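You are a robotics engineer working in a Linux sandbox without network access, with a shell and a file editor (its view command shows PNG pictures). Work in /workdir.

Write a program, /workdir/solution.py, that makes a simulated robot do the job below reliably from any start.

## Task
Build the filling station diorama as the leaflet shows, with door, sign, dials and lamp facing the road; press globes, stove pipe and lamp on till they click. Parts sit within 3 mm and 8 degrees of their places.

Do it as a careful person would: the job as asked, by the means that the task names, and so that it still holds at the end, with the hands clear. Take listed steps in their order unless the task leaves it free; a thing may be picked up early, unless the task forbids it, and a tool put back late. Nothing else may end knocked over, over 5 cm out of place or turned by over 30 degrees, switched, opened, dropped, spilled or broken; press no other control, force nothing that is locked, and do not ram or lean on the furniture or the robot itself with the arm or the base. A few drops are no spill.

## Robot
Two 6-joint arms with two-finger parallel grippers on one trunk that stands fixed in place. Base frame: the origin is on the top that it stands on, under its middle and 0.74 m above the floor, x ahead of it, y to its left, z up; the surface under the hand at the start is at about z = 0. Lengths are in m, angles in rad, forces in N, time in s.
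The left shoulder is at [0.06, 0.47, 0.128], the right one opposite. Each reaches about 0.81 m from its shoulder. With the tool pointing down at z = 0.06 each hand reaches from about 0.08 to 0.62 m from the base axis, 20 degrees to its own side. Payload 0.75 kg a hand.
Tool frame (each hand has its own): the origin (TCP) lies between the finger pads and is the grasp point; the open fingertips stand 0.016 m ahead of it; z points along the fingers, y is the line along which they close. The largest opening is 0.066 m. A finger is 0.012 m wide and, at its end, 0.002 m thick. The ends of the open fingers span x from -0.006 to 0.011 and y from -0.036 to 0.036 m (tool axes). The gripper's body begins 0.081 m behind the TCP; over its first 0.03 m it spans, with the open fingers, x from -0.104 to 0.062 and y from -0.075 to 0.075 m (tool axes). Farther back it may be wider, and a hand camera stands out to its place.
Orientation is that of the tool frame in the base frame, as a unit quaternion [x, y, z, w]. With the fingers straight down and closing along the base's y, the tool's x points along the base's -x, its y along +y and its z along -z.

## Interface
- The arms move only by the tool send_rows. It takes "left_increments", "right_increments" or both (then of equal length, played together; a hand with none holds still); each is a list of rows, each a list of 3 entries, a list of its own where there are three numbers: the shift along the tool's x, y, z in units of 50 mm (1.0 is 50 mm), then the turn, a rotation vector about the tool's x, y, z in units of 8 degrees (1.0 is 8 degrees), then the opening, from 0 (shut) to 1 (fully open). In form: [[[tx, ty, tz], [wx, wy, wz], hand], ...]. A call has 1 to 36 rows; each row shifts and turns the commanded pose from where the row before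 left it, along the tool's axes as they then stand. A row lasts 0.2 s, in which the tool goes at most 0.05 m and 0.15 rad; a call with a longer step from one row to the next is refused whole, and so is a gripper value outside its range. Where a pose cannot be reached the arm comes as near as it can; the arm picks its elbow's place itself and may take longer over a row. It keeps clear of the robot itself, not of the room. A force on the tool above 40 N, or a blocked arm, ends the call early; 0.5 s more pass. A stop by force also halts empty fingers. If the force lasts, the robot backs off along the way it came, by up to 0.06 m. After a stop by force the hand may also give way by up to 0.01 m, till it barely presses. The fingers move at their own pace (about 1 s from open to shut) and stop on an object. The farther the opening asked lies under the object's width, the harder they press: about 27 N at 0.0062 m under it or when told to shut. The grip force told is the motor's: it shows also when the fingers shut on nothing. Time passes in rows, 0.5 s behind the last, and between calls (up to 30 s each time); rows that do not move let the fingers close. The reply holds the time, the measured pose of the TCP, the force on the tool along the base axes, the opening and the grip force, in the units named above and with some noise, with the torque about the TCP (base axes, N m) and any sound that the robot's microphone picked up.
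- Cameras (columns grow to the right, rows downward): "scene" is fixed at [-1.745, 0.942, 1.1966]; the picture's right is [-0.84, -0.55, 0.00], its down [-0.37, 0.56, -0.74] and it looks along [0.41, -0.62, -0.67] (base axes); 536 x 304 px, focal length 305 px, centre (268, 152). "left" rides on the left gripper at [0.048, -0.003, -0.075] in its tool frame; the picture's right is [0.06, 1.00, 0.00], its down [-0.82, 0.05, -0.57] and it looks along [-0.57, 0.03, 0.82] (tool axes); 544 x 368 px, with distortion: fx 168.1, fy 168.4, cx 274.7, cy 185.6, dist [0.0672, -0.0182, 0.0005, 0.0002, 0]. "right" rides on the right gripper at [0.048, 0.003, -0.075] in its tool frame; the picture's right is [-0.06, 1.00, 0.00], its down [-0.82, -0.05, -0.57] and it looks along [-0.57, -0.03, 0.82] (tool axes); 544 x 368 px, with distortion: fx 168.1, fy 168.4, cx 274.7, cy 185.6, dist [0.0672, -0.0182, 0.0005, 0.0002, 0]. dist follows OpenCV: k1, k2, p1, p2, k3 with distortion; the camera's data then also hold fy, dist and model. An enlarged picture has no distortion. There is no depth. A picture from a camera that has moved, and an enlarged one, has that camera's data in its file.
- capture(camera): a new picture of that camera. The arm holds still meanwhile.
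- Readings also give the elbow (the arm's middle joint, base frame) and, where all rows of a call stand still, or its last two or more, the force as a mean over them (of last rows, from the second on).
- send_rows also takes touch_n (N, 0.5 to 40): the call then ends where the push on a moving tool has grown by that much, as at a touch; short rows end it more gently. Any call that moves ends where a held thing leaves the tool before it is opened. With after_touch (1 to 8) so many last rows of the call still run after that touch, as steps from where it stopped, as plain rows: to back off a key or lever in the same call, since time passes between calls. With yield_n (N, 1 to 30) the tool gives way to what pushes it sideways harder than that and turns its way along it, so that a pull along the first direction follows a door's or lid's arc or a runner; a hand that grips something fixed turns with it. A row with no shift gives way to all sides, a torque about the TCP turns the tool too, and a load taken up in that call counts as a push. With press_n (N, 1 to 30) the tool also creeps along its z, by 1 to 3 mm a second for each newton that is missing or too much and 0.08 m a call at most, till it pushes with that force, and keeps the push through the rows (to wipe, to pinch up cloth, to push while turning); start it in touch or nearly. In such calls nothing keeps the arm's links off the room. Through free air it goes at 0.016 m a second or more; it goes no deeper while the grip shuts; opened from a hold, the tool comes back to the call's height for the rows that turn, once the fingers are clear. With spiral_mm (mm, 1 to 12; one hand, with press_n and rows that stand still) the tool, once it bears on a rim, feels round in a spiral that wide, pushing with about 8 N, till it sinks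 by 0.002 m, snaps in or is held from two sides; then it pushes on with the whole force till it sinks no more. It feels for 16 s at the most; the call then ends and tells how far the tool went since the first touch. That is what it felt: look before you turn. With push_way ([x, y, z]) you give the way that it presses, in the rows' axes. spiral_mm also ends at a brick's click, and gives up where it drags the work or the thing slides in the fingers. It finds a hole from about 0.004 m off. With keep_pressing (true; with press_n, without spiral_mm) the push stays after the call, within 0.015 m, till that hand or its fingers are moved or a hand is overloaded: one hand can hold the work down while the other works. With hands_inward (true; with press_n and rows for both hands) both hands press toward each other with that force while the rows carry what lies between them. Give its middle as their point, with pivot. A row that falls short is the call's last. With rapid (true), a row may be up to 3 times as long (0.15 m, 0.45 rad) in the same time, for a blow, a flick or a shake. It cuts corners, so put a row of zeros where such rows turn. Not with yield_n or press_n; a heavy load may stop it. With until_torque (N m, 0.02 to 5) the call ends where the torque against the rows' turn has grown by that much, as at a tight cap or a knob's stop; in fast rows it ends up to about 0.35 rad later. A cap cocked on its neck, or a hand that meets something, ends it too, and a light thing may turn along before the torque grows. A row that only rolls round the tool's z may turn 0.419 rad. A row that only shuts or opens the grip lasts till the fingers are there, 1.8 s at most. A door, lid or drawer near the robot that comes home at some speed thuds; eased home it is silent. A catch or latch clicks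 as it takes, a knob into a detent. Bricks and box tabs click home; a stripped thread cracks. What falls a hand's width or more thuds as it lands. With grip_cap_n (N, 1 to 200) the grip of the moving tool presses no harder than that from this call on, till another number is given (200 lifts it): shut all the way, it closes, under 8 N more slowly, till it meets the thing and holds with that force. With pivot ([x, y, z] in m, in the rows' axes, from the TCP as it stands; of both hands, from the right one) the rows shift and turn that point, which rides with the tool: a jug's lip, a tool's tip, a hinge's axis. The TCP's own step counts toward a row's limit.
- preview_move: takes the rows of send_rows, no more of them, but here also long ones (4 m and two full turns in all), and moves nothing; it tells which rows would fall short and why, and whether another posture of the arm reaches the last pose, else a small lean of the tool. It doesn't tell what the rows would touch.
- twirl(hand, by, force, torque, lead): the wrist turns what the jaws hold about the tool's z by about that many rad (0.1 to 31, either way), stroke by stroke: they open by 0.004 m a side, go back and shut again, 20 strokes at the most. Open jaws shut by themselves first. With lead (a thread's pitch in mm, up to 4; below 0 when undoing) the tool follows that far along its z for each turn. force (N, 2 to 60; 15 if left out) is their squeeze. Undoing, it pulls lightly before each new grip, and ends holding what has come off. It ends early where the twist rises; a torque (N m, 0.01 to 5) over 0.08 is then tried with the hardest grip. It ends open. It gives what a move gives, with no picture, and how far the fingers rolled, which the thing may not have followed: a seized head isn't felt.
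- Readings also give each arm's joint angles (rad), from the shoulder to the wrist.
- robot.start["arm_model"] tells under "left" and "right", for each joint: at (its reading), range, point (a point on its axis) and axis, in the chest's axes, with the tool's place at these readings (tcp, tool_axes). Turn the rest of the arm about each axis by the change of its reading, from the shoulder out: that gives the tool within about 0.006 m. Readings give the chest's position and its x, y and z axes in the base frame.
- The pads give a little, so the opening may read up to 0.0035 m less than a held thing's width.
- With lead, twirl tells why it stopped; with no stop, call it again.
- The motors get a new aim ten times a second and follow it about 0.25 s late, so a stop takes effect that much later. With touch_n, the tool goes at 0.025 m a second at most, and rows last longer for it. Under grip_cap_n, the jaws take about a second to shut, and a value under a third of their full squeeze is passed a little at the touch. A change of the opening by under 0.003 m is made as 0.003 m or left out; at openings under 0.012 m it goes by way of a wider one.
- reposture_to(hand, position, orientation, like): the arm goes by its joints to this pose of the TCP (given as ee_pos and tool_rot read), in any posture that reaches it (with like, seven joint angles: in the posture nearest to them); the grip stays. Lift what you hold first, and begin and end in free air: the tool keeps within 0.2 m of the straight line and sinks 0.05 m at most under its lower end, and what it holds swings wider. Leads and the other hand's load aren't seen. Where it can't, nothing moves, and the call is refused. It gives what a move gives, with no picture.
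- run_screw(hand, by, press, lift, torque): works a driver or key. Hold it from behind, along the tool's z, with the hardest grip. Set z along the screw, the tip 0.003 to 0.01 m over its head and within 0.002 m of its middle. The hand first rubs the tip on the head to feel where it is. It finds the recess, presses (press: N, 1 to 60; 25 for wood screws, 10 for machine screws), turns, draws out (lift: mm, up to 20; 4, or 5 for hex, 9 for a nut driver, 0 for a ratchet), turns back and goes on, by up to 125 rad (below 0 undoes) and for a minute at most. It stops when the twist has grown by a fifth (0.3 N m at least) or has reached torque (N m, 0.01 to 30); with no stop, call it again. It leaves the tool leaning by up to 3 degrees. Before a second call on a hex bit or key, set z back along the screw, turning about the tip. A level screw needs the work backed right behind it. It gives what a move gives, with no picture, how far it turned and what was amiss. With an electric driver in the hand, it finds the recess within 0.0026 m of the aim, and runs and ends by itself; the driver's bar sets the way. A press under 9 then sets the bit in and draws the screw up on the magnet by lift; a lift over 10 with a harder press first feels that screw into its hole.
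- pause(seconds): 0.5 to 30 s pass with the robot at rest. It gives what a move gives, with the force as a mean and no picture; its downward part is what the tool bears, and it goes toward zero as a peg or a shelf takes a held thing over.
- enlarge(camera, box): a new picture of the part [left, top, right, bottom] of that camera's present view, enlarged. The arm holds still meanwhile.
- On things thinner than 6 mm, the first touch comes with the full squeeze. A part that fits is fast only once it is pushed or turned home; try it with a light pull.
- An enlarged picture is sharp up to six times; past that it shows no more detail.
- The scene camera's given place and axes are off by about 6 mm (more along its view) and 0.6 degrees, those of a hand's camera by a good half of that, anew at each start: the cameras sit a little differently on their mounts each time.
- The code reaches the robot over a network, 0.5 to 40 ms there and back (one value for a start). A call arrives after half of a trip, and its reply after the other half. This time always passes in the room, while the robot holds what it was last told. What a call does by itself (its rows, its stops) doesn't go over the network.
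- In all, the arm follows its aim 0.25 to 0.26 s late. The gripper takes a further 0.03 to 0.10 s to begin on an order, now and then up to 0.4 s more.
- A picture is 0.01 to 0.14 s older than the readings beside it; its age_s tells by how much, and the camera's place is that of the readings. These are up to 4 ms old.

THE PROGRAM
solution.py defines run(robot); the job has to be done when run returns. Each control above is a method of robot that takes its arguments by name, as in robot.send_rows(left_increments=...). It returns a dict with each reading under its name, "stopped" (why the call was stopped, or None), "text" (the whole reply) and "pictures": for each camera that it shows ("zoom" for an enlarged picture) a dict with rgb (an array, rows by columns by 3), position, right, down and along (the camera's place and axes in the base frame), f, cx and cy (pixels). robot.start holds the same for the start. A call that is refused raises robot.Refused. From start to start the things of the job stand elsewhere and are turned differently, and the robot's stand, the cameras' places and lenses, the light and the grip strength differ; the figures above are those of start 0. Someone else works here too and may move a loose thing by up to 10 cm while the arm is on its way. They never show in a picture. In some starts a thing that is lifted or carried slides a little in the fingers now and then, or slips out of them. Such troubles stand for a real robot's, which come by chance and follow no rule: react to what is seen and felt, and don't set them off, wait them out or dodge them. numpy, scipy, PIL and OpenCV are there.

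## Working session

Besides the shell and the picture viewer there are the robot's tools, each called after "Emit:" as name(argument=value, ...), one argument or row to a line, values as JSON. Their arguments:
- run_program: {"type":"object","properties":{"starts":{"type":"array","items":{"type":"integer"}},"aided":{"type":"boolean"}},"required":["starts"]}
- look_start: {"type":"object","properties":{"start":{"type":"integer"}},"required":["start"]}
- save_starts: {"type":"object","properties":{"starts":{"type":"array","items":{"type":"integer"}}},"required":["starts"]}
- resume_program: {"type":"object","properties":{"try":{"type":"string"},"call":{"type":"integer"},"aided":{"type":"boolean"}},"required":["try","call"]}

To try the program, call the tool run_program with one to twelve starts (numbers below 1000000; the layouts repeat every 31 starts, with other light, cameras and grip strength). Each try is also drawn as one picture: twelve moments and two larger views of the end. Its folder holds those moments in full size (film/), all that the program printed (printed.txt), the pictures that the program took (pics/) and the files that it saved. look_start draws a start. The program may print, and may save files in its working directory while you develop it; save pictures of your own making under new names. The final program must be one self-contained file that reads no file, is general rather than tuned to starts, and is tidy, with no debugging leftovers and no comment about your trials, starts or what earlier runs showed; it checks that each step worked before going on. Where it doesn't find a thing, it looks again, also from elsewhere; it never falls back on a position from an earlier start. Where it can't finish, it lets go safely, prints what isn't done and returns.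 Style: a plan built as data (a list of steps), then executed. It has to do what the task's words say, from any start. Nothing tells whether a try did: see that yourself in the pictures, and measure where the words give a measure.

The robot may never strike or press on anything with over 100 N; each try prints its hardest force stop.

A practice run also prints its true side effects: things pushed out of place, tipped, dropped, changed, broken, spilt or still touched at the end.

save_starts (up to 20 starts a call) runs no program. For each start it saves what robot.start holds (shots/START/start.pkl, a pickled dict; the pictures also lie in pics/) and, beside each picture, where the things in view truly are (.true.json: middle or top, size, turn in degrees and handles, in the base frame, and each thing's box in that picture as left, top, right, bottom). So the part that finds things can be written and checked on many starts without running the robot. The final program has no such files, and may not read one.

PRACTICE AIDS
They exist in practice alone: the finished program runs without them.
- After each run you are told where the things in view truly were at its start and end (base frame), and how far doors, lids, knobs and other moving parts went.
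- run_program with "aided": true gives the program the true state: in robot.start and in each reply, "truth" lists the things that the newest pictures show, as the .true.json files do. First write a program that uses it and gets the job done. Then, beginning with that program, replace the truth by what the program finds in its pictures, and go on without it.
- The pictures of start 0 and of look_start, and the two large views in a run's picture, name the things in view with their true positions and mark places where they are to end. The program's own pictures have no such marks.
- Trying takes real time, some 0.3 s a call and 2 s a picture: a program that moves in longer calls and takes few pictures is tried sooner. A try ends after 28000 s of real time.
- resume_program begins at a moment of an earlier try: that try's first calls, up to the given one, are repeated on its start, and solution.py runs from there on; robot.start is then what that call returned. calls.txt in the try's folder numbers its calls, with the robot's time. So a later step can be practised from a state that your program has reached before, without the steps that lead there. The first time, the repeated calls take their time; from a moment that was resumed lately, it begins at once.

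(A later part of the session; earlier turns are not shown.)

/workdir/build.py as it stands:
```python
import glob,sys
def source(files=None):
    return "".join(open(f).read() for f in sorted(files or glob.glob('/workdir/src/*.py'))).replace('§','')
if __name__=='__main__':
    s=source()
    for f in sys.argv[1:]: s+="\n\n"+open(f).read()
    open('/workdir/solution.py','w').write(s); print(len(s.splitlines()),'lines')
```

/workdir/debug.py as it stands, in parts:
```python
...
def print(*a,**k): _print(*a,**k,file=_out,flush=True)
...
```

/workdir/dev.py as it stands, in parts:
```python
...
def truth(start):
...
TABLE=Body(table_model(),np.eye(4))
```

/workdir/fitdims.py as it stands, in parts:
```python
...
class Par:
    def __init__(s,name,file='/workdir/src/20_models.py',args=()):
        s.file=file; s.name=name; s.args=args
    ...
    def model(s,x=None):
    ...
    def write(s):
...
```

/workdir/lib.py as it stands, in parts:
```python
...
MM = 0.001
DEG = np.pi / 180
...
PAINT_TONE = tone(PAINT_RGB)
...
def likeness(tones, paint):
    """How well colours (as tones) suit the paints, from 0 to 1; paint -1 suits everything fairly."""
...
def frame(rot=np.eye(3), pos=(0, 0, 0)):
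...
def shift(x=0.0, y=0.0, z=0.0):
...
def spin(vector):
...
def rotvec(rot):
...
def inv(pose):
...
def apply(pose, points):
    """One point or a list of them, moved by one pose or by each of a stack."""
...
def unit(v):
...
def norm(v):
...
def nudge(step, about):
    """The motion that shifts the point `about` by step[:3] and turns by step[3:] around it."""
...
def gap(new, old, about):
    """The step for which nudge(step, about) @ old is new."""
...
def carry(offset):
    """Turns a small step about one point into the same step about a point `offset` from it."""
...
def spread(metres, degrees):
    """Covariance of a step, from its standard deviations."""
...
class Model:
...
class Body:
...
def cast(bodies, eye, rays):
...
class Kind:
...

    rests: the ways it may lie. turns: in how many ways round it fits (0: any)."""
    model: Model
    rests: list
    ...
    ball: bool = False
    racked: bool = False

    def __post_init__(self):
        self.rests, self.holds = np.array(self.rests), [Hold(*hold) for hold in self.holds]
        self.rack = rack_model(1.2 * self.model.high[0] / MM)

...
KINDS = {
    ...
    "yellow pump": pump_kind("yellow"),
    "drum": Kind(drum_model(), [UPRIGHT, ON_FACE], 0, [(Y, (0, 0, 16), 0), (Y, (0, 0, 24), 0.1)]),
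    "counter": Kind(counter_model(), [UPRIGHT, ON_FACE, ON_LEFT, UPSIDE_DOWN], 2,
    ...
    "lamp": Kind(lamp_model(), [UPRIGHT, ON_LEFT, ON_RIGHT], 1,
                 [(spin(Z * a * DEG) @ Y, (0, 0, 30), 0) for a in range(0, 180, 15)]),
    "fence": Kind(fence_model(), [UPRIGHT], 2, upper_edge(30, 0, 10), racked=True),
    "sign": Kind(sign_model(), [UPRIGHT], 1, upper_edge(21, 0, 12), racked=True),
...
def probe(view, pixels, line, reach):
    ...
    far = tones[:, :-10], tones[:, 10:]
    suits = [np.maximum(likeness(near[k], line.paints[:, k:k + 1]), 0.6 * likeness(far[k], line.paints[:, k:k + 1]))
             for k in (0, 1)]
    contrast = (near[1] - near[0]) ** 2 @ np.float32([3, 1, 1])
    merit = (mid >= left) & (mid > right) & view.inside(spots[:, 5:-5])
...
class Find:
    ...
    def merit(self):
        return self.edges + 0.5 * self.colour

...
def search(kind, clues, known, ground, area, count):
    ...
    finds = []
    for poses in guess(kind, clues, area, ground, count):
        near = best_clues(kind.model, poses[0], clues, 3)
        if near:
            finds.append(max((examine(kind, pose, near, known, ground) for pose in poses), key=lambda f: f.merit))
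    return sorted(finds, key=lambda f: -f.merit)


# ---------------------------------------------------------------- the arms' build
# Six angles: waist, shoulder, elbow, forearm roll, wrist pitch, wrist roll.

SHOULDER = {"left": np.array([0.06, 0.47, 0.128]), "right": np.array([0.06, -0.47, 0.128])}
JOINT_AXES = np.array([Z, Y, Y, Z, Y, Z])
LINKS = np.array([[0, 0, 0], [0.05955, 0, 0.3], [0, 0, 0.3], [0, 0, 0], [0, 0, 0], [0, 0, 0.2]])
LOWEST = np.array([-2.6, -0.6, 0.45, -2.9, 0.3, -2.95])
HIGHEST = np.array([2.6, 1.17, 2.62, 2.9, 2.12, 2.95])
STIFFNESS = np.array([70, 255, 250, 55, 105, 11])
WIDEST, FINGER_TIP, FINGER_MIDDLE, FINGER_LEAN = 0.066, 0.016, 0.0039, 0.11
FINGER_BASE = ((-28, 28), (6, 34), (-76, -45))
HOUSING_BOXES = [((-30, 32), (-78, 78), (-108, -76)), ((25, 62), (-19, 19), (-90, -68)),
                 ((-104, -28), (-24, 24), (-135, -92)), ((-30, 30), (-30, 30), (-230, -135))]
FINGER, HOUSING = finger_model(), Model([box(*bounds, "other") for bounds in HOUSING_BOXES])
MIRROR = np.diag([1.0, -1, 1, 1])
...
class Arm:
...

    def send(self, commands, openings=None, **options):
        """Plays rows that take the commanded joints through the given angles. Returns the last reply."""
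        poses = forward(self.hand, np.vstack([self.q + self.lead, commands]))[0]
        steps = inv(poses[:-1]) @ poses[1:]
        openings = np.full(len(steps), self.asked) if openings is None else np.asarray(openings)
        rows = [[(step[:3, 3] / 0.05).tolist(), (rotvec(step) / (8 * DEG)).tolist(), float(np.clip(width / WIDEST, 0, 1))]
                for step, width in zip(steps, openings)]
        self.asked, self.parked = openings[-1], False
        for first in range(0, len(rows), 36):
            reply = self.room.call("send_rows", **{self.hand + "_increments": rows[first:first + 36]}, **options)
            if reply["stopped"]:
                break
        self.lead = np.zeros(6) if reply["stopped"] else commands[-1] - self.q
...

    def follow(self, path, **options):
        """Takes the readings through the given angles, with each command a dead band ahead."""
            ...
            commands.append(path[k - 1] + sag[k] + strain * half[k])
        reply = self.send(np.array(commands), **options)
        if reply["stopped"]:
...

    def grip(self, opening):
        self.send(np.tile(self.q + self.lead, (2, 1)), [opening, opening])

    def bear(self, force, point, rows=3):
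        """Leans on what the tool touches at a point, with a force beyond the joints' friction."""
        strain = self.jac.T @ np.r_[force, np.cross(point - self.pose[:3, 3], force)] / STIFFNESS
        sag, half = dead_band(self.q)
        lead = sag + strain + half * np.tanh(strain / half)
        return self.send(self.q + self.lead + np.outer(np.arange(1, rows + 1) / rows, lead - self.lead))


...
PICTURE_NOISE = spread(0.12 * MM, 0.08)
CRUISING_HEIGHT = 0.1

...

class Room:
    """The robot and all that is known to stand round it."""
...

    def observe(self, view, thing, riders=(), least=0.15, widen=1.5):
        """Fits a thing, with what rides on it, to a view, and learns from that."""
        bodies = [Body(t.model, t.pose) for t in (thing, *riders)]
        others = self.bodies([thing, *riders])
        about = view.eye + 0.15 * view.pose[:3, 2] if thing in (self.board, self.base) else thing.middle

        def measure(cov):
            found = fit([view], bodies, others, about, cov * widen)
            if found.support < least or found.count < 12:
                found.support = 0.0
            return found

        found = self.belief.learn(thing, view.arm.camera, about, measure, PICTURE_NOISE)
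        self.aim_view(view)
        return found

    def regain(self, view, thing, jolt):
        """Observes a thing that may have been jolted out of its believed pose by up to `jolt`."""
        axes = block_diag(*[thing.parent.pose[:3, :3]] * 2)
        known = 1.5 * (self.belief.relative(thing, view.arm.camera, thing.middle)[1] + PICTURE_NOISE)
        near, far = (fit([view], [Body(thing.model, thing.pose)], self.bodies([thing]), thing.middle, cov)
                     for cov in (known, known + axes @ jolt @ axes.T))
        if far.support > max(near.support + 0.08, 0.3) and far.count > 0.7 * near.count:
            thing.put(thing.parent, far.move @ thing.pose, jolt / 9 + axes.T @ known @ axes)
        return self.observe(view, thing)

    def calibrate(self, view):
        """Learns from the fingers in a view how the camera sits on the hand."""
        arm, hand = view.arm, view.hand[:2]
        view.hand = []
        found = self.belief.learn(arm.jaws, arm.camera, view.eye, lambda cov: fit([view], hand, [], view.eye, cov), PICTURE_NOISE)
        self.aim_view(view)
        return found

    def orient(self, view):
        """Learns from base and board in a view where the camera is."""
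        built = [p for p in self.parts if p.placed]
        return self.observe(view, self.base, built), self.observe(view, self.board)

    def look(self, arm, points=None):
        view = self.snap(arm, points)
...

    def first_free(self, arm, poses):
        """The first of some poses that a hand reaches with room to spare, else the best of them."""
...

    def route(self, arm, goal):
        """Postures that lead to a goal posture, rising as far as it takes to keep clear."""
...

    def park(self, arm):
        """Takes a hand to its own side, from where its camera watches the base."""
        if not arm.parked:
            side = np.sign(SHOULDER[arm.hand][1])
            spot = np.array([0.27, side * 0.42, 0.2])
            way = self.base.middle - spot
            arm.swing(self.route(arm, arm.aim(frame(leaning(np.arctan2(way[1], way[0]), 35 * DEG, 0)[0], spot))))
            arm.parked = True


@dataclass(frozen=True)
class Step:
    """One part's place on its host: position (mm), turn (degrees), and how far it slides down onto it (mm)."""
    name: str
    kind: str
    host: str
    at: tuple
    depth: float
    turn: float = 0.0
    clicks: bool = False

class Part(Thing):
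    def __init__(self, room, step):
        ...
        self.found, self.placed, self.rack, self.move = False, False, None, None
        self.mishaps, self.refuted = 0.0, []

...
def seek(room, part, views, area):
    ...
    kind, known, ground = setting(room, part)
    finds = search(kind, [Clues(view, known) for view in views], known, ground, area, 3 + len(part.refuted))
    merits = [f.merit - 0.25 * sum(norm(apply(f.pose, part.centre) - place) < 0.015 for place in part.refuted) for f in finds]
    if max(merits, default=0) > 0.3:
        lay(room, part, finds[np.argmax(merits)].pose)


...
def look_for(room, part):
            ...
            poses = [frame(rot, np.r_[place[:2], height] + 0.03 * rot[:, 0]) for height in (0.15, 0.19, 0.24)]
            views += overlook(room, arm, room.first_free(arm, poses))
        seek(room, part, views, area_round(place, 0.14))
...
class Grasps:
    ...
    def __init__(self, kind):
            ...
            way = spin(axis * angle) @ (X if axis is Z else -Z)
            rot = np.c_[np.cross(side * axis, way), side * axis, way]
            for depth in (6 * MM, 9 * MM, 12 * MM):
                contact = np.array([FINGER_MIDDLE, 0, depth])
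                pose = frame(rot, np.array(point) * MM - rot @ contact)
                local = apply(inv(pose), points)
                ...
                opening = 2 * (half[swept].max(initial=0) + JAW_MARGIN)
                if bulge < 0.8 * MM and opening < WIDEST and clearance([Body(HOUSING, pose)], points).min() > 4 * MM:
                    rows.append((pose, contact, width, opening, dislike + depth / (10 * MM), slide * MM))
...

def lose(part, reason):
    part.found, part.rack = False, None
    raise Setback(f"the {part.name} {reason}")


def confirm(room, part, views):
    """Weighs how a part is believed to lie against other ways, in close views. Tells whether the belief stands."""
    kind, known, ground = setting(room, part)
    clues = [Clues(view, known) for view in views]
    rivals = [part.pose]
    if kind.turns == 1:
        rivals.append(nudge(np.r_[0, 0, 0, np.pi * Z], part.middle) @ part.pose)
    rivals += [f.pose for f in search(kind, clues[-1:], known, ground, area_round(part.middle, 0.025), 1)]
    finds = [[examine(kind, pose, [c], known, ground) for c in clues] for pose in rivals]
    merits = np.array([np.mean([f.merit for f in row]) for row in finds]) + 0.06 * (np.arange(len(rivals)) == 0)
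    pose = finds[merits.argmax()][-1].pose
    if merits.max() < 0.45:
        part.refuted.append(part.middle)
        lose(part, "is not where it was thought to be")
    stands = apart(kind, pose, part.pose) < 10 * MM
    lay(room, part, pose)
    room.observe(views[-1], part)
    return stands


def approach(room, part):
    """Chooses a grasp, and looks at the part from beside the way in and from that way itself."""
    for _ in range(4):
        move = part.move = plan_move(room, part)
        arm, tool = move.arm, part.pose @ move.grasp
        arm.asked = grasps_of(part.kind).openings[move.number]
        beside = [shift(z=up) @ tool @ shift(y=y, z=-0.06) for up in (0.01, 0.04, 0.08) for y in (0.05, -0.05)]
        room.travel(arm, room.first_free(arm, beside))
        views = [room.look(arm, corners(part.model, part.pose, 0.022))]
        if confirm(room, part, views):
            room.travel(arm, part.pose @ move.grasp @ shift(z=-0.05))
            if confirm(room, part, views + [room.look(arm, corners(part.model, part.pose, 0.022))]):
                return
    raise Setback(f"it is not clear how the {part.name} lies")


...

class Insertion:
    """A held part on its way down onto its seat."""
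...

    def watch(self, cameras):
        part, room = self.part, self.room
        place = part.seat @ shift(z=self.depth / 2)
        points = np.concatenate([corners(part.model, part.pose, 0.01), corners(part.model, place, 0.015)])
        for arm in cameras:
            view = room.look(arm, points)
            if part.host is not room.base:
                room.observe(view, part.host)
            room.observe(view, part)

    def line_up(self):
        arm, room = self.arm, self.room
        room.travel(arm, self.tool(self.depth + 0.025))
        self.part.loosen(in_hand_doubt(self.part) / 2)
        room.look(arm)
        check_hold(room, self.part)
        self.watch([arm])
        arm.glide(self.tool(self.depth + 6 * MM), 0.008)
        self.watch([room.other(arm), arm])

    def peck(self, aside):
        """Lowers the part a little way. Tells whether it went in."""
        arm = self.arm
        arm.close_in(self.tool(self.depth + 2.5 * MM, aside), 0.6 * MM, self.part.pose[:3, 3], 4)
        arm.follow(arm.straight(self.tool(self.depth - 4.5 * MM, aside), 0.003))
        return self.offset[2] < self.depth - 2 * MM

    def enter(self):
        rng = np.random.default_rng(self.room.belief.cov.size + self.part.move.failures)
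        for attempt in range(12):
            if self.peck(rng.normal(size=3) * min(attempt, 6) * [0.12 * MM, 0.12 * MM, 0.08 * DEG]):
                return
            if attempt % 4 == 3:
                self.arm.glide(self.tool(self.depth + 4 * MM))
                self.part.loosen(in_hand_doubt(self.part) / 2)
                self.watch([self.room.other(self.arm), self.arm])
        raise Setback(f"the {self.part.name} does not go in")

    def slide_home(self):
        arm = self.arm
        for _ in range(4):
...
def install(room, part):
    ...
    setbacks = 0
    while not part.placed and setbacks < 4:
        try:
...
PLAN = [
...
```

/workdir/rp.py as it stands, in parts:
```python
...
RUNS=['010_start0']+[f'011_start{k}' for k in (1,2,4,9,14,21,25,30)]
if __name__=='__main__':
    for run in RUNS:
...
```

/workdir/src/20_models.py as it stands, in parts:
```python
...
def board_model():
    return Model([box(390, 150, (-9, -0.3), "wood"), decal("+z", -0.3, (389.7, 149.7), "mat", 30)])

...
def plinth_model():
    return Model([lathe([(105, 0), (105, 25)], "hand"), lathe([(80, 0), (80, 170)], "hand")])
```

```bash
cd /workdir && cat > t32.py <<'E'
from rv import *
def ring_score(view,pose,radius=4.45*MM):
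    angle=np.arange(36)[:,None]*np.pi/18
    def ridge(r,c):
        radii=r+np.array([-.5,0,.5])*MM
        pts=np.stack([c[0]+radii*np.cos(angle),c[1]+radii*np.sin(angle),0*radii*angle],-1)
        light=np.log(view.colours(view.project(apply(pose,pts.reshape(-1,3)))[0]).sum(-1)+20).reshape(3,12,3)
        light=light.reshape(12,3,3).mean(1)
        return np.abs(light@[1,-2,1]).mean()
    C=lattice([[-1,-1],[1.01,1.01]],.2)*MM
    return [max(ridge(r*MM,c) for c in C) for r in (4.0,4.2,4.4,4.6,4.8,6.5,7.5)]
for run,ns in (('015_start1',[402,404,406,416,419,420,423,446]),('015_start0',[298,300,302,309,312,316]),('015_start9',[251,253,255,261,264,268])):
    V=views(run,set(ns))
    for n,v in V.items():
        if 'oil drum' not in v.things: continue
        b=Body(KINDS['drum'].model,v.things['oil drum']); f=fit([v],[b],[TABLE,Body(board_model(),v.things['board'])],b.middle,spread(2*MM,2)); P=f.move@b.pose
        print(run[-2:],n,'%.2f'%f.support,(np.array(ring_score(v,P@shift(z=.032)))*1000).round())
E
python t32.py
```

```text
t1 402 0.57 [107. 116. 128. 128. 112.  51.  35.]
t1 404 0.57 [107. 114. 110. 104.  97.  59.  47.]
t1 406 0.46 [209. 230. 221. 271. 243.  83.  91.]
t1 416 0.49 [245. 262. 289. 335. 268.  92.  91.]
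t1 419 0.21 [201. 216. 262. 283. 366.  69.  25.]
t1 420 0.20 [168. 187. 219. 258. 314.  59.  18.]
t1 423 0.23 [162. 178. 209. 239. 311.  62.  19.]
t1 446 0.21 [134. 150. 172. 212. 270.  60.  19.]
t0 298 0.78 [13. 11. 11. 11. 10. 11. 11.]
t0 300 0.77 [16. 13. 13. 13. 12. 11. 12.]
t0 302 0.76 [17. 16. 15. 16. 17. 16. 14.]
t0 309 0.70 [23. 21. 24. 23. 22. 22. 22.]
t0 312 0.22 [27. 28. 30. 28. 29. 34. 33.]
t0 316 0.22 [42. 42. 34. 35. 39. 34. 36.]
t9 251 0.66 [21. 20. 22. 19. 18. 19. 18.]
t9 253 0.51 [10. 12.  9.  9.  8.  9. 10.]
t9 255 0.61 [21. 20. 22. 20. 21. 22. 24.]
t9 261 0.63 [35. 33. 36. 33. 31. 32. 37.]
t9 264 0.25 [22. 23. 23. 21. 21. 28. 24.]
t9 268 0.21 [ 27.  28.  31.  29.  30. 130. 160.]
```

```bash
cd /workdir && cat > ed.py <<'E'
def sub(file,old,new,count=1):
    p='/workdir/src/'+file if not file.startswith('/') else file
    import glob; p=glob.glob(p+'*')[0] if not p.endswith('.py') else p
    s=open(p).read(); assert s.count(old)>=1,(file,old[:60]); assert count!=1 or s.count(old)==1,('many',file,old[:60]); open(p,'w').write(s.replace(old,new))
def between(file,a,b,new):
    import glob; p=glob.glob('/workdir/src/'+file+'*')[0]; s=open(p).read(); i=s.index(a); j=len(s) if b is None else s.index(b,i+1); open(p,'w').write(s[:i]+new+s[j:])
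E
python - <<'E'
from ed import *
# models
sub('20','''    return Model([box(390, 150, (-9, -0.3), "wood"), decal("+z", -0.3, (389.7, 149.7), "mat", 30)])''',
'''    return Model([box(390, 150, (-9, -0.3), "wood"), decal("+z", -0.3, (389.7, 149.7), "mat", 30),
                  lathe([(3, 0), (3, 11)], "other", (352, 22, 0), 8)])''')
sub('20','''lathe([(105, 0), (105, 25)], "hand"), lathe([(80, 0), (80, 170)], "hand")])''','''lathe([(r, 0), (r, h)], "hand") for r, h in ((105, 25), (78, 80), (60, 170))])''')
# kit
sub('25','''    rests: the ways it may lie. turns: in how many ways round it fits (0: any)."""''',
'''    rests: the ways it may lie. turns: in how many ways round it fits (0: any).
    mark: the radius of a faint ring that alone tells its underside from its top."""''')
sub('25','''    racked: bool = False

''','''    racked: bool = False
    mark: float = 0.0

''')
sub('25','''(Y, (0, 0, 24), 0.1)]),''','''(Y, (0, 0, 24), 0.1)], mark=4.7 * MM),''')
sub('25','''for a in range(0, 180, 15)]),''','''for a in range(0, 180, 15)]
                 + [(spin(Z * a * DEG) @ Y, (0, 0, z), z / 20 - 1.5) for a in (-15, 0, 15) for z in (52, 72)]),''')
# vision: shadows
sub('30','''    suits = [np.maximum(likeness(near[k], line.paints[:, k:k + 1]), 0.6 * likeness(far[k], line.paints[:, k:k + 1]))
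             for k in (0, 1)]
''','''    paints = line.paints.T[..., None]
    dimmer = np.min([np.where(paints[k] < 0, 9, PAINT_TONE[paints[k], 0] - near[k][..., 0]) for k in (0, 1)], 0)
    shadow = np.clip(dimmer - 0.3, 0, 0.7)[..., None] * np.float32(X)
    suits = [np.maximum(likeness(near[k] + shadow, paints[k]), 0.6 * likeness(far[k] + shadow, paints[k])) for k in (0, 1)]
''')
# detector
sub('35','''        return self.edges + 0.5 * self.colour''','''        return self.edges + min(0.5 * self.colour, self.edges)''')
sub('35','''    for poses in guess(kind, clues, area, ground, count):
        near = best_clues(kind.model, poses[0], clues, 3)
        if near:
            finds.append(max((examine(kind, pose, near, known, ground) for pose in poses), key=lambda f: f.merit))
    return sorted(finds, key=lambda f: -f.merit)''','''    for poses in guess(kind, clues, area, ground, count):
        near = best_clues(kind.model, poses[0], clues, 3)
        if near:
            finds.append(max((examine(kind, pose, near, known, ground) for pose in poses), key=lambda f: f.merit))
    free = [f for f in finds if np.mean(clearance(known, apply(f.pose, skin(kind.model)[0])) < -2.5 * MM) < 0.12]
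    return sorted(free, key=lambda f: -f.merit)


def mark_contrast(view, face, radius):
    """How much more a thin ring of that radius stands out on a face than a wider one does."""
    angle = np.arange(36) * np.pi / 18
    circle = np.c_[np.cos(angle), np.sin(angle), 0 * angle]
    centres = np.insert(lattice([[-1, -1], [1.1, 1.1]], 0.2) * MM, 2, 0, axis=1)

    def ridge(size):
        rings = (size + np.array([-0.5, 0, 0.5]) * MM)[:, None, None] * circle
        light = np.log(view.colours(view.project(apply(face, centres[:, None, None] + rings))[0]).sum(-1) + 20)
        bend = light[:, 0] - 2 * light[:, 1] + light[:, 2]
        return np.abs(bend.reshape(len(centres), 12, 3).mean(2)).mean(1).max()

    return ridge(radius) / (ridge(1.5 * radius) + 0.005)''')
# arm
sub('50','''        poses = forward(self.hand, np.vstack([self.q + self.lead, commands]))[0]
        steps = inv(poses[:-1]) @ poses[1:]
        openings = np.full(len(steps), self.asked) if openings is None else np.asarray(openings)
        rows = [[(step[:3, 3] / 0.05).tolist(), (rotvec(step) / (8 * DEG)).tolist(), float(np.clip(width / WIDEST, 0, 1))]
                for step, width in zip(steps, openings)]
        self.asked, self.parked = openings[-1], False
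        for first in range(0, len(rows), 36):
            reply = self.room.call("send_rows", **{self.hand + "_increments": rows[first:first + 36]}, **options)
''','''        poses = forward(self.hand, np.vstack([self.q + self.lead, commands]))[0]
        rows, self.parked = [], False
        for step in inv(poses[:-1]) @ poses[1:]:
            shifts, turns = step[:3, 3] / 0.05, rotvec(step) / (8 * DEG)
            pieces = int(max(norm(shifts), norm(turns)) / 0.98) + 1
            rows += [[(spin(-turns * 8 * DEG * k / pieces) @ shifts / pieces).tolist(), (turns / pieces).tolist(),
                      float(np.clip(self.asked / WIDEST, 0, 1))] for k in range(pieces)]
        for first in range(0, len(rows), 36):
            reply = self.room.call("send_rows", **{self.hand + "_increments": rows[first:first + 36]})
''')
sub('50','def send(self, commands, openings=None, **options):','def send(self, commands):')
sub('50','def follow(self, path, **options):','def follow(self, path):')
sub('50','reply = self.send(np.array(commands), **options)','reply = self.send(np.array(commands))')
between('50','    def grip(self',None,'''    def grip(self, opening):
        self.asked = opening
        self.send(np.tile(self.q + self.lead, (2, 1)))

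    def bear(self, force, point, posture):
        """Leans on what the tool touches at a point in that posture, with a force beyond the joints' friction."""
        strain = self.jac.T @ np.r_[force, np.cross(point - self.pose[:3, 3], force)] / STIFFNESS
        sag, half = dead_band(posture)
        return self.send(np.linspace(self.q + self.lead, posture + sag + strain + half * np.tanh(strain / half), 4)[1:])
''')
# room
between('55','    def observe(','    def calibrate','''    def observe(self, view, thing, riders=(), least=0.15, widen=1.5):
        """Fits a thing, with what rides on it, to a view, and learns from that."""
        bodies = [Body(t.model, t.pose) for t in (thing, *riders)]
        others = self.bodies([thing, *riders])
        about = view.eye + 0.15 * view.pose[:3, 2] if thing in (self.board, self.base) else thing.middle
        by_size = np.r_[(thing.middle - view.eye) * SIZE_DOUBT / thing.model.radius, 0, 0, 0]

        def measure(cov):
            found = fit([view], bodies, others, about, cov * widen)
            if found.support < least or found.count < 12:
                found.support = 0.0
            return found

        found = self.belief.learn(thing, view.arm.camera, about, measure, PICTURE_NOISE + np.outer(by_size, by_size))
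        self.aim_view(view)
        return found

    def regain(self, view, thing, jolt, riders=(), content=0.6):
        """Observes a thing that may have been jolted out of its believed pose, by some times `jolt`."""
        axes = block_diag(*[thing.parent.pose[:3, :3]] * 2)
        known = 1.5 * (self.belief.relative(thing, view.arm.camera, thing.middle)[1] + PICTURE_NOISE)
        others = self.bodies([thing, *riders])

        def fit_from(step, cov):
            start = nudge(step, thing.middle)
            found = fit([view], [Body(t.model, start @ t.pose) for t in (thing, *riders)], others, apply(start, thing.middle), cov)
            return Fit(found.move @ start, found.cov, found.support, found.count)

        near = fit_from(np.zeros(6), known)
        if near.support < content and near.count >= 12:
            scale = np.repeat([1, thing.model.radius], 3)
            ways, sizes, _ = np.linalg.svd(jolt * np.outer(scale, scale))
            steps = [times * ways[:, k] * np.sqrt(sizes[k]) / scale for k in range(3) for times in (-3, -1.5, 1.5, 3)]
            tries = [fit_from(axes @ step, known + axes @ jolt @ axes.T) for step in [np.zeros(6)] + steps]
            far = max(tries, key=lambda f: f.support * min(1, f.count / (0.8 * near.count)))
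            if far.support > max(near.support + 0.1, 0.3) and far.count > 0.6 * near.count:
                thing.put(thing.parent, far.move @ thing.pose, jolt / 9 + axes.T @ known @ axes)
        return self.observe(view, thing, riders)

''')
sub('55','''CRUISING_HEIGHT = 0.1''','''SIZE_DOUBT = 0.2 * MM
CRUISING_HEIGHT = 0.1''')
between('55','    def first_free','    def route','''    def vantage(self, arm, poses, thing):
        """Of the poses that a hand reaches with room to spare, the one from which it sees a thing best."""
        points, needs = self.bulk(arm)
        poses, other = np.array(poses), self.other(arm)
        room = (self.relief().room(apply(poses, points)) - needs).min(1)
        ease = np.minimum(np.minimum(room / (8 * MM), arm.reaches(poses) / 0.02), 1)
        spots = apply(thing.pose, skin(thing.model)[0][:60])
        screens = self.bodies([thing]) + gripper(other.pose, other.opening)

        def worth(pose):
            camera = pose @ arm.camera.local
            local, eye = apply(inv(camera), spots), camera[:3, 3]
            reach = np.linalg.norm(local, axis=1)
            free = cast(screens + fingers(pose, arm.asked), eye, unit(spots - eye))[0] > reach - 3 * MM
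            return np.mean(free & np.all(np.abs(local[:, :2]) < local[:, 2:] * [1.3, 0.85], 1)) - reach.mean()

        return max(poses[ease == ease.max()], key=worth)

''')
between('55','    def park(',None,'''    def park(self, arm):
        """Takes a hand to its own side, from where its camera watches the base."""
        if not arm.parked:
            spot = np.array([0.27, np.sign(SHOULDER[arm.hand][1]) * 0.42, 0.2])
            arm.swing(self.route(arm, arm.aim(facing(self.base.middle, spot))))
            if not arm.held and arm.asked < WIDEST:
                arm.grip(WIDEST)
            arm.parked = True

    def stand_by(self, arm, thing):
        """Brings a free hand to where it sees what the other one holds, well clear of that one."""
        side, busy = np.sign(SHOULDER[arm.hand][1]), self.other(arm).pose
        wrist = np.array([[0, 0, 0], [0, 0, -0.1], [0, 0, -0.2]])
        poses = [facing(thing.middle, thing.middle + [out * np.cos(angle), side * out * np.sin(angle), up])
                 for angle, out, up in product(np.array([70, 95, 120, 140]) * DEG, (0.2, 0.28), (0.08, 0.15))]
        poses = [p for p in poses if np.linalg.norm(apply(p, wrist)[:, None] - apply(busy, wrist), axis=2).min() > 0.19]
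        pose = self.vantage(arm, [arm.pose] + poses, thing)
        if norm(pose - arm.pose) > 0:
            arm.swing(self.route(arm, arm.aim(pose)))
''')
sub('55','''class Room:''','''def facing(point, spot):
    """The pose of a tool at a spot whose camera has a point in the middle of its view."""
    way = point - spot
    return frame(leaning(np.arctan2(way[1], way[0]), np.arctan2(norm(way[:2]), -way[2]) - 33 * DEG, 0)[0], spot)


class Room:''')
sub('58','''        self.mishaps, self.refuted = 0.0, []''','''        self.mishaps, self.refuted, self.mark_seen = 0.0, [], False''')
sub('60','room.first_free(arm, poses)','room.vantage(arm, poses, part)')
sub('60','3 + len(part.refuted))','3 + 3 * kind.ball + len(part.refuted))')
sub('60','''    if max(merits, default=0) > 0.3:
        lay(room, part, finds[np.argmax(merits)].pose)''','''    if max(merits, default=0) > 0.3:
        lay(room, part, finds[np.argmax(merits)].pose)
        part.mark_seen = False''')
# grasps
sub('65','''            rot = np.c_[np.cross(side * axis, way), side * axis, way]
''','''            rot = np.c_[np.cross(side * axis, way), side * axis, way]
            spokes = points - np.array(point) * MM
            nominal = 2 * np.abs(spokes @ axis)[np.linalg.norm(np.cross(spokes, axis), axis=1) < 5 * MM].max()
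''')
sub('65','''                if bulge < 0.8 * MM and opening < WIDEST and clearance([Body(HOUSING, pose)], points).min() > 4 * MM:''',
'''                if (bulge < 0.8 * MM and width < nominal + 3 * MM and opening < WIDEST
                        and clearance([Body(HOUSING, pose)], points).min() > 4 * MM):''')
E
python - <<'E'
from dev import *
for k,K in KINDS.items():
    g=grasps_of(K); print(k,len(g.widths),np.unique((g.widths*1e3).round()))
E
```

```text
front 1528 [5.]
back 1538 [5.]
side 1439 [ 5. 51.]
roof 266 [26. 33. 34. 35. 45. 47. 48. 49. 52. 57.]
red pump 1440 [17. 24.]
yellow pump 1440 [17. 24.]
drum 720 [24.]
counter 2160 [18. 19. 20. 31. 44. 46.]
island 360 [30.]
lamp 4937 [ 6.  7.  8. 13.]
fence 1080 [5.]
sign 1080 [5.]
pipe 960 [12. 13. 14. 15.]
globe 360 [20.]
```

```bash
cd /workdir && python - <<'E'
from ed import *
sub('65','''            spokes = points - np.array(point) * MM
            nominal = 2 * np.abs(spokes @ axis)[np.linalg.norm(np.cross(spokes, axis), axis=1) < 5 * MM].max()
''','''            across = np.array(point) * MM + np.outer(np.arange(-WIDEST / 2, WIDEST / 2, MM / 2), axis)
            nominal = np.sum(clearance([Body(kind.model, np.eye(4))], across) < 0) * MM / 2
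''')
between('70','def lose(',None,'''def lose(part, reason):
    part.found, part.rack = False, None
    raise Setback(f"the {part.name} {reason}")


def overturn(part):
    return nudge(np.r_[0, 0, 0, np.pi * X], part.centre)


def wrong_way_up(part, view):
    """Looks for the mark on the end of a part that faces the camera. If that belies the belief, turns the belief over."""
    if not part.kind.mark or part.mark_seen:
        return False
    upward = unit(view.eye - part.middle) @ part.pose[:3, 2]
    if abs(upward) < 0.5:
        return False
    contrast = mark_contrast(view, part.pose @ shift(z=part.model.high[2] * (upward > 0)), part.kind.mark)
    part.mark_seen = contrast > 1.7
    wrong = part.mark_seen if upward > 0 else contrast < 1.2
    if wrong:
        part.local = part.local @ overturn(part)
    return wrong


def confirm(room, part, views):
    """Weighs how a part is believed to lie against other ways, in close views. Tells whether the belief stands."""
    if part.parent is part.host:
        if not room.regain(views[-1], part, spread(2 * MM, 5.0)).support:
            lose(part, "is not where it was put")
        return True
    kind, known, ground = setting(room, part)
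    clues = [Clues(view, known) for view in views]
    rivals = [part.pose]
    if kind.turns == 1:
        rivals.append(nudge(np.r_[0, 0, 0, np.pi * Z], part.middle) @ part.pose)
    rivals += [f.pose for f in search(kind, clues[-1:], known, ground, area_round(part.middle, 0.025), 1)]
    finds = [[examine(kind, pose, [c], known, ground) for c in clues] for pose in rivals]
    merits = np.array([np.mean([f.merit for f in row]) for row in finds]) + 0.06 * (np.arange(len(rivals)) == 0)
    best = finds[merits.argmax()][-1]
    if merits.max() < 0.46 or best.merit < 0.25:
        part.refuted.append(part.middle)
        lose(part, "is not where it was thought to be")
    pose = best.pose @ overturn(part) if kind.mark and best.pose[:3, 2] @ part.pose[:3, 2] < 0 else best.pose
    stands = apart(kind, pose, part.pose) < 10 * MM
    lay(room, part, pose)
    room.observe(views[-1], part)
    return not wrong_way_up(part, views[-1]) and stands


def approach(room, part):
    """Chooses a grasp, and looks at the part from beside the way in and from that way itself."""
    for _ in range(4):
        move = part.move = plan_move(room, part)
        arm, tool = move.arm, part.pose @ move.grasp
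        arm.asked = grasps_of(part.kind).openings[move.number]
        beside = [shift(z=up) @ tool @ shift(x, y, -0.06) for up, x, y in product((0.01, 0.04, 0.08), (0, -0.04), (0.045, -0.045))]
        room.travel(arm, room.vantage(arm, beside, part))
        views = [room.look(arm, corners(part.model, part.pose, 0.022))]
        if confirm(room, part, views):
            room.travel(arm, part.pose @ move.grasp @ shift(z=-0.05))
            if confirm(room, part, views + [room.look(arm, corners(part.model, part.pose, 0.022))]):
                return
    raise Setback(f"it is not clear how the {part.name} lies")


def grasp(room, part):
    """Goes in from before a part and shuts the fingers on it."""
    move, grasps = part.move, grasps_of(part.kind)
    arm = move.arm
    arm.glide(part.pose @ move.grasp @ shift(z=-0.022))
    if not room.observe(room.snap(arm, corners(part.model, part.pose, 0.012)), part, least=0.2).support:
        raise Setback(f"the {part.name} does not show before the fingers")
    tool = part.pose @ move.grasp
    arm.close_in(tool @ shift(z=-0.018), 1.2 * MM)
    arm.glide(tool, 0.008)
    arm.close_in(tool, MM, tries=2)
    move.origin = part.pose
    arm.grip(0.0)
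    if not -4.5 * MM < arm.opening - grasps.widths[move.number] < 2.5 * MM:
        raise Setback(f"the fingers did not close on the {part.name} as they should")
    contact = grasps.contacts[move.number]
    off = gap(inv(arm.pose) @ move.origin, inv(move.grasp), contact) * [1, 0, 1, part.kind.ball, 1, part.kind.ball]
    part.put(arm, arm.pose @ nudge(off, contact) @ inv(move.grasp), np.zeros((6, 6)))
    part.loosen(in_hand_doubt(part))
    arm.held = part


def pick(room, part):
    approach(room, part)
    grasp(room, part)
    arm = part.move.arm
    arm.glide(shift(z=0.025) @ arm.pose, 0.008)
    check_hold(room, part)


def in_hand_doubt(part, shifts=0.6 * MM, swivel=2.0):
    """How far a part may have moved between the pads."""
    lever = carry(apply(part.local, part.centre) - grasps_of(part.kind).contacts[part.move.number])
    turns = [2 * swivel] * 3 if part.kind.ball else [1.5, swivel, 0.7]
    return lever @ spread([shifts, 0.3 * MM, shifts], turns) @ lever.T


def holds(arm):
    """Whether the fingers still stand as wide as what they took."""
    width = grasps_of(arm.held.kind).widths[arm.held.move.number]
    return arm.opening > max(0.5 * width, 2 * MM)


def check_hold(room, part):
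    """Makes sure that a part is still in the fingers, and sees how it sits there."""
    move = part.move
    view = room.snap(move.arm, corners(part.model, part.pose, 0.012))
    if not holds(move.arm) or not room.regain(view, part, in_hand_doubt(part, 4 * MM, 10.0)).support:
        raise Setback(f"the {part.name} does not show in the fingers")
    if wrong_way_up(part, view):
        move.goal = move.origin = move.origin @ overturn(part)
        move.final = False
        raise Setback(f"the {part.name} is held the wrong way up")


def release(room, part, host):
    arm = part.move.arm
    arm.bear(np.zeros(3), part.middle, arm.q)
    pose = part.pose
    arm.grip(grasps_of(part.kind).openings[part.move.number])
    arm.held = None
    part.put(host, pose, spread(0.7 * MM, 1.5))
    arm.glide(arm.pose @ shift(z=-0.04), 0.012)


def set_down(room, part):
    """Puts a part on the table, or back in its rack."""
    arm, goal, rng = part.move.arm, part.move.goal, np.random.default_rng(0)
    room.travel(arm, shift(z=0.025) @ goal @ inv(part.local))
    room.look(arm)
    with suppress(Setback):
        check_hold(room, part)
    for attempt in range(6):
        tool = shift(*rng.normal(size=2) * attempt * 0.2 * MM) @ part.move.goal @ inv(part.local)
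        arm.close_in(shift(z=4 * MM + 0.01 * part.kind.racked) @ tool, 0.7 * MM)
        arm.follow(arm.straight(shift(z=-1.5 * MM) @ tool, 0.002))
        if not part.kind.racked or part.pose[2, 3] < goal[2, 3] + 5 * MM:
            break
    release(room, part, room.board)
    lay(room, part, settle(part.model, part.pose, Relief([room.board, room.base])))
''')
between('75','    def watch(',None,'''    def watch(self, cameras):
        part, room = self.part, self.room
        place = part.seat @ shift(z=self.depth / 2)
        points = np.concatenate([corners(part.model, part.pose, 0.01), corners(part.model, place, 0.015)])
        for arm in cameras:
            view = room.look(arm, points)
            if part.host is not room.base:
                room.observe(view, part.host)
            room.observe(view, part)

    def still_fits(self):
        """Whether the hand can bring the part home as that now sits in the fingers."""
        part, tool = self.part, self.tool(self.slide)
        if apart(part.kind, part.local, inv(part.move.grasp)) < 4 * MM:
            return True
        fingers_room = self.room.relief().room(apply(tool, hull(self.arm.opening + 2 * JAW_MARGIN)))
        return self.arm.reaches(tool) > -0.08 and fingers_room.min() >= 0

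    def line_up(self):
        arm, room, part = self.arm, self.room, self.part
        room.travel(arm, self.tool(self.depth + 0.025))
        part.loosen(in_hand_doubt(part) / 2)
        room.look(arm)
        check_hold(room, part)
        if not self.still_fits():
            part.move.failures += 1
            raise Setback(f"the {part.name} has slid too far in the fingers")
        self.watch([arm])
        arm.glide(self.tool(self.depth + 6 * MM), 0.008)
        room.stand_by(room.other(arm), part)
        self.watch([room.other(arm), arm])

    def peck(self, aside):
        """Lowers the part a little way. Tells whether it went in."""
        arm = self.arm
        arm.close_in(self.tool(self.depth + 2.5 * MM, aside), 0.6 * MM, self.part.pose[:3, 3], 4)
        arm.follow(arm.straight(self.tool(self.depth - 4.5 * MM, aside), 0.003))
        return self.offset[2] < self.depth - 2 * MM

    def slide_home(self):
        """Lowers the part the rest of the way. Tells whether it got there."""
        arm = self.arm
        for _ in range(4):
            before = self.offset
            arm.follow(arm.straight(self.tool(self.slide - 3 * MM, before[[0, 1, 5]]), 0.008))
            if self.offset[2] < self.slide + 0.8 * MM or self.offset[2] > before[2] - 0.5 * MM:
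                break
        enough = self.slide + (2.0 + self.part.step.clicks) * MM
        if self.offset[2] > enough:
            self.look_again()
        return self.offset[2] < enough

    def look_again(self):
        self.arm.bear(np.zeros(3), self.part.middle, self.arm.q)
        self.part.loosen(in_hand_doubt(self.part, MM))
        self.room.base.loosen(BASE_CREEP)
        self.watch([self.room.other(self.arm), self.arm])

    def enter(self):
        rng = np.random.default_rng(self.room.belief.cov.size + self.part.move.failures)
        for attempt in range(12):
            if self.peck(rng.normal(size=3) * min(attempt, 6) * [0.12 * MM, 0.12 * MM, 0.08 * DEG]) and self.slide_home():
                return
            if attempt % 4 == 3:
                self.arm.glide(self.tool(self.depth + 4 * MM))
                self.look_again()
        raise Setback(f"the {self.part.name} does not go in")

    def press(self):
        """Presses harder and harder till the part clicks."""
        posture, start = self.arm.q, self.part.pose[:3, 3]
        for force in range(6, 25, 3):
            if self.room.clicks > self.clicks or norm(self.part.pose[:3, 3] - start) > 5 * MM:
                break
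            self.arm.bear(-force * self.part.seat[:3, 2], start, posture)
        if self.room.clicks == self.clicks:
            self.arm.bear(np.zeros(3), start, posture)
            raise Setback(f"the {self.part.name} did not click")

    def check(self):
        """Looks whether the part that was let go sits in its place."""
        room, part, self.way_round = self.room, self.part, np.eye(4)
        part.put(part.host, part.seat, spread([0.5 * MM, 0.5 * MM, 0.4 * MM], [0.7, 0.7, 2.0]))
        room.base.loosen(BASE_CREEP)
        views = (room.look(arm, corners(part.model, part.pose, 0.02)) for arm in (self.arm, room.other(self.arm)))
        if part.step.clicks:
            for view in views:
                room.observe(view, part)
            return
        if not sum(room.regain(view, part, spread([2 * MM, 2 * MM, 4 * MM], 4.0), content=0.4).support for view in views):
            lose(part, "does not show in its place")
        if norm(self.offset[:3]) > 2.5 * MM or norm(self.offset[3:]) > 7 * DEG:
            raise Setback(f"the {part.name} does not sit right")


def insert(room, part):
    job = Insertion(room, part)
    job.line_up()
    job.enter()
    if part.step.clicks:
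        job.press()
    release(room, part, part.host)
    job.check()
    part.placed = True
''')
sub('75','''class Insertion:''','''BASE_CREEP = spread([0.3 * MM, 0.3 * MM, 0], [0, 0, 0.1])


class Insertion:''')
sub('55','''        built = [p for p in self.parts if p.placed]
        return self.observe(view, self.base, built), self.observe(view, self.board)''','''        built = [p for p in self.parts if p.placed]
        self.regain(view, self.base, spread([5 * MM, 5 * MM, 0], [0, 0, 2]), built, content=0.25)
        self.observe(view, self.board)''')
sub('80','setbacks < 4','setbacks < 7')
E
grep -n "orient(" src/*.py *.py | grep -v "^lib\|^solution" | cut -c1-120; python - <<'E'
from dev import *
for k,K in KINDS.items():
    g=grasps_of(K); print(k,len(g.widths),np.unique((g.widths*1e3).round()),end=' | ')
E
```

```text
src/55_room.py:134:    def orient(self, view):
src/55_room.py:142:        self.orient(view)
src/60_survey.py:48:        room.orient(view)
src/60_survey.py:63:        room.orient(views[-1])
rp.py:22:            arm=room.arms[c[3]['camera']]; v=room.view(arm,list(c[4]['pictures'].values())[0]); room.orient(v);
t13.py:9:    fs=[r.orient(v) for v in vs]
x1.py:9:                room.orient(room.view(arm,room.call('enlarge',camera=arm.hand,box=box)['pictures']['zoom']))
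front 1528 [5.] | back 1538 [5.] | side 1439 [ 5. 51.] | roof 236 [26. 34. 35.] | red pump 1440 [17. 24.] | yellow pump 1440 [17. 24.] | drum 720 [24.] | counter 2160 [18. 19. 20. 31. 44. 46.] | island 360 [30.] | lamp 4937 [ 6.  7.  8. 13.] | fence 1080 [5.] | sign 1080 [5.] | pipe 778 [12. 13. 14. 15.] | globe 360 [20.] | 
```

```bash
cd /workdir && python - <<'E'
import re,numpy as np
for name in('base','board'):
  R=[]
  for s in (0,1,9,30):
    for l in open(f'runs/015_start{s}/dbg.txt'):
        m=re.match(r'    obs (\d+) . f(\d+) %s sup ([\d.]+) n (\d+)'%name,l)
        if m: R.append((s,int(m[1]),int(m[2]),float(m[3]),int(m[4])))
  R=np.array(R)
  for lo,hi in((12,40),(40,80),(80,150),(150,9999)):
    k=(R[:,4]>=lo)&(R[:,4]<hi); print(name,lo,hi,k.sum(),np.percentile(R[k,3],[2,5,10,25,50,90]).round(2))
  if name=='base': print([(int(r[0]),int(r[1]),r[3].item()) for r in R if r[4]>80 and r[3]<.25])
E
```

```text
base 12 40 17 [0.08 0.2  0.36 0.47 0.51 0.68]
base 40 80 18 [0.   0.   0.22 0.36 0.5  0.71]
base 80 150 70 [0.   0.   0.29 0.37 0.5  0.64]
base 150 9999 390 [0.   0.08 0.39 0.44 0.48 0.59]
[(0, 671, 0.0), (0, 673, 0.0), (0, 689, 0.0), (9, 688, 0.0), (9, 690, 0.0), (9, 692, 0.0), (9, 697, 0.0), (9, 698, 0.0), (9, 701, 0.0), (9, 702, 0.0), (9, 705, 0.0), (9, 706, 0.0), (9, 709, 0.0), (9, 711, 0.0), (9, 713, 0.0), (9, 715, 0.0), (9, 717, 0.0), (9, 719, 0.17), (9, 721, 0.0), (9, 723, 0.19), (9, 725, 0.0), (9, 727, 0.0), (9, 729, 0.0), (9, 742, 0.0), (9, 744, 0.0), (9, 746, 0.0), (9, 747, 0.0)]
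board 12 40 239 [0.   0.4  0.58 0.74 0.84 0.93]
board 40 80 223 [0.   0.   0.41 0.77 0.86 0.94]
board 80 150 33 [0.   0.   0.19 0.37 0.53 0.83]Traceback (most recent call last):
  File "<stdin>", line 10, in <module>
    return _quantile_unchecked(
        a, q, axis, out, overwrite_input, method, keepdims, weights)
    return _ureduce(a,
                    func=_quantile_ureduce_func,
    ...<5 lines>...
                    overwrite_input=overwrite_input,
                    method=method)
    r = func(a, **kwargs)
    result = _quantile(arr,
                       quantiles=q,
    ...<2 lines>...
                       out=out,
                       weights=wgt)
    slices_having_nans = np.isnan(arr[-1, ...])
                                  ~~~^^^^^^^^^
IndexError: index -1 is out of bounds for axis 0 with size 0
```

```bash
cd /workdir && python - <<'E'
from ed import *
sub('55','''        self.regain(view, self.base, spread([5 * MM, 5 * MM, 0], [0, 0, 2]), built, content=0.25)
''','''        found = self.observe(view, self.base, built, least=0.25)
        if found.count > 80 and not found.support:
            self.regain(view, self.base, spread([5 * MM, 5 * MM, 0], [0, 0, 2]), built)
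''')
E
cat > t33.py <<'E'
"offline stock-taking on logged scans: t33.py run run ..."
from rp import *
def scan_room(run):
    r=Replay(run); room=Room(r)
    for s in PLAN: room.parts.append(Part(room,s))
    V=set_out(room); sup=[]
    for c in r.calls:
        if c[0]>29 and not run.startswith(('010','011')): break
        if c[2]=='send_rows': room.call('send_rows')
        else:
            arm=room.arms[c[3]['camera']]; r.n=r.calls.index(c); v=room.view(arm,list(getattr(r,c[2])()['pictures'].values())[0]); room.orient(v); v.n=c[0]
            if c[2]!='capture' or (run.startswith(('010','011')) and c[0]>27) or (not run.startswith(('010','011')) and c[0] in(15,29)): V.append(v)
    return room,V
def report(room,st):
    W=true_board(st)@inv(room.board.pose); out=[]
    for p in room.parts:
        tr=[x for x in truth(st%31) if x['name']==TN[p.step.kind]]
        if not p.found: out.append(p.name+' NOT FOUND'); continue
        e=min([norm(apply(W,p.middle)-x['centre']) for x in tr] or [-.001])*1000
        if e>5 or e<0: out.append(f'{p.name} {e:.0f}')
    return out
if __name__=='__main__':
  for run in sys.argv[1:]:
    run=run.replace('_','_start'); t=time.time(); room,V=scan_room(run); t1=time.time()-t; take_stock(room,V)
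    print(run,len(V),'base',(gap(room.base.pose,room.board.pose@shift(y=.01),room.base.middle)[[0,1,5]]*[1000,1000,57.3]).round(1),report(room,int(run.split('start')[1])),'%.0f %.0fs'%(t1,time.time()-t),flush=True)
E
(timeout 550 python t33.py 015_0 015_1 015_9 015_30 011_2 > /tmp/a.txt 2>&1 &  timeout 550 python t33.py 011_4 011_14 011_21 011_25 014_3 014_8 > /tmp/b.txt 2>&1; wait); cat /tmp/a.txt /tmp/b.txt | cut -c1-300
```

```text
015_start0 16 base [0.6 0.5 0. ] [] 5 50s
015_start1 16 base [0.4 1.5 0.1] ['shop front NOT FOUND', 'fence NOT FOUND', "yellow pump's globe 358"] 6 43s
015_start9 16 base [0.  0.3 0.1] [] 4 53s
015_start30 16 base [0.5 0.5 0.1] ['red pump -1', 'yellow pump -1', "red pump's globe -1", "yellow pump's globe -1"] 4 53s
011_start2 16 base [0.2 1.  0. ] ['shop front NOT FOUND', 'fence -1', "red pump's globe 383"] 6 43s
011_start4 16 base [ 2.3 39.4 -0.1] ['counter NOT FOUND', 'left side wall 18', 'right side wall 33', 'back wall 33', 'shop front NOT FOUND', 'roof 42', 'stove pipe NOT FOUND', 'sign 34', 'oil drum 27', 'fence NOT FOUND', 'pump island 26'] 9 51s
011_start14 16 base [ 0.3 -0.4  0.1] ['shop front NOT FOUND', 'stove pipe -1', 'oil drum -1', 'fence 18', "red pump's globe -1", "yellow pump's globe -1"] 6 46s
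011_start21 16 base [ 0.  -0.5  0. ] ['stove pipe -1', 'red pump -1', "yellow pump's globe NOT FOUND"] 5 49s
011_start25 16 base [ 0.6 -1.3  0. ] ['stove pipe 331', "red pump's globe 6", "yellow pump's globe 6"] 5 59s
Traceback (most recent call last):
  File "/workdir/t33.py", line 24, in <module>
    run=run.replace('_','_start'); t=time.time(); room,V=scan_room(run); t1=time.time()-t; take_stock(room,V)
                                                         ~~~~~~~~~^^^^^
  File "/workdir/t33.py", line 11, in scan_room
    arm=room.arms[c[3]['camera']]; r.n=r.calls.index(c); v=room.view(arm,list(getattr(r,c[2])()['pictures'].values())[0]); room.orient(v); v.n=c[0]
                  ~~~~^^^^^^^^^^
KeyError: 'camera'
```

```bash
cd /workdir && cat > t34.py <<'E'
"t34.py run kinds : candidates of the search"
from t33 import *
run=sys.argv[1].replace('_','_start'); st=int(run.split('start')[1]); room,V=scan_room(run); W=true_board(st)@inv(room.board.pose)
old=lib.search
def search2(kind,clues,known,ground,area,count):
    name=[k for k,K in KINDS.items() if K is kind or (K.racked and K.in_rack is kind)][0]
    if name in sys.argv[2].split(','):
      tr=[x for x in truth(st%31) if x['name']==TN[name]]; print(name,[x['centre'] for x in tr])
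      for poses in guess(kind,clues,area,ground,count):
        near=best_clues(kind.model,poses[0],clues,3)
        if near:
            f=max((examine(kind,p,near,known,ground) for p in poses),key=lambda f:f.merit); pts=apply(f.pose,skin(kind.model)[0])
            print('  ',(apply(W@f.pose,kind.model.middle)*1e3).round(),'up%.1f e%.2f c%.2f'%(f.pose[2,2],f.edges,f.colour),[(i,float(x)) for i,b in enumerate(known) if (x:=np.mean(clearance([b],pts)<-2.5*MM))>0],len(known))
    return old(kind,clues,known,ground,area,count)
lib.search=search2; take_stock(room,V)
E
(python t34.py 015_1 front,fence,globe > /tmp/a.txt 2>&1 & python t34.py 011_25 pipe,globe > /tmp/b.txt 2>&1; wait); cat /tmp/a.txt /tmp/b.txt | cut -c1-200
```

```text
front [[0.345, 0.216, 0.047]]
   [345. 214.  46.] up1.0 e0.22 c0.12 [] 6
   [ 88. 373.  38.] up1.0 e0.04 c0.00 [(4, 0.35)] 6
   [ 138. -576.   38.] up1.0 e0.00 c0.00 [(5, 0.115)] 6
fence [[0.247, 0.196, 0.029]]
   [ 168. -467.   20.] up1.0 e0.40 c0.34 [(18, 0.405)] 19
   [250. 202.  27.] up1.0 e0.17 c0.13 [] 19
   [ 168. -477.   20.] up1.0 e0.31 c0.33 [(18, 0.465)] 19
globe [[0.193, 0.257, 0.009]]
   [194. 253.   9.] up0.2 e0.65 c0.01 [] 22
   [ 332. -254.   22.] up-1.0 e0.42 c-0.00 [(11, 0.235)] 22
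   [249. 218.  18.] up0.2 e0.20 c0.20 [] 22
   [249. 182.  22.] up1.0 e0.15 c0.11 [] 22
   [249. 204.  22.] up1.0 e0.18 c0.14 [] 22
   [585. 257.   9.] up0.2 e0.33 c0.10 [] 22
globe [[0.193, 0.257, 0.009]]
   [ 332. -254.   22.] up-1.0 e0.42 c-0.00 [(11, 0.235)] 23
   [249. 218.  18.] up0.2 e0.20 c0.20 [] 23
   [249. 182.  22.] up1.0 e0.15 c0.11 [] 23
   [249. 204.  22.] up1.0 e0.18 c0.14 [] 23
   [585. 257.   9.] up0.2 e0.33 c0.10 [] 23
   [551. 255.   9.] up0.2 e0.39 c0.03 [] 23
pipe [[0.471, -0.456, 0.013]]
   [ 146. -520.    9.] up0.0 e0.27 c0.28 [] 25
   [ 151. -499.    8.] up0.0 e0.15 c0.28 [] 25
   [ 155. -476.    8.] up0.0 e0.13 c0.25 [] 25
globe [[0.184, 0.042, 0.018], [0.18, -0.099, 0.018]]
   [ 324. -312.   18.] up0.2 e0.58 c-0.00 [(13, 0.255)] 26
   [184.  36.  18.] up0.2 e0.72 c0.62 [] 26
   [ 152. -472.    9.] up0.2 e0.21 c0.33 [] 26
   [ 156. -459.    9.] up0.2 e0.23 c0.26 [] 26
   [ 178. -101.   23.] up1.0 e0.46 c0.43 [] 26
   [ 289. -274.   18.] up0.2 e0.55 c-0.01 [(13, 0.27)] 26
globe [[0.184, 0.042, 0.018], [0.18, -0.099, 0.018]]
   [ 324. -312.   18.] up0.2 e0.58 c-0.00 [(13, 0.255)] 27
   [ 152. -472.    9.] up0.2 e0.21 c0.33 [] 27
   [ 156. -459.    9.] up0.2 e0.23 c0.26 [] 27
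   [ 178. -101.   23.] up1.0 e0.46 c0.43 [] 27
   [ 289. -274.   18.] up0.2 e0.55 c-0.01 [(13, 0.27)] 27
   [ 157. -495.   10.] up0.2 e0.27 c0.23 [] 27
```

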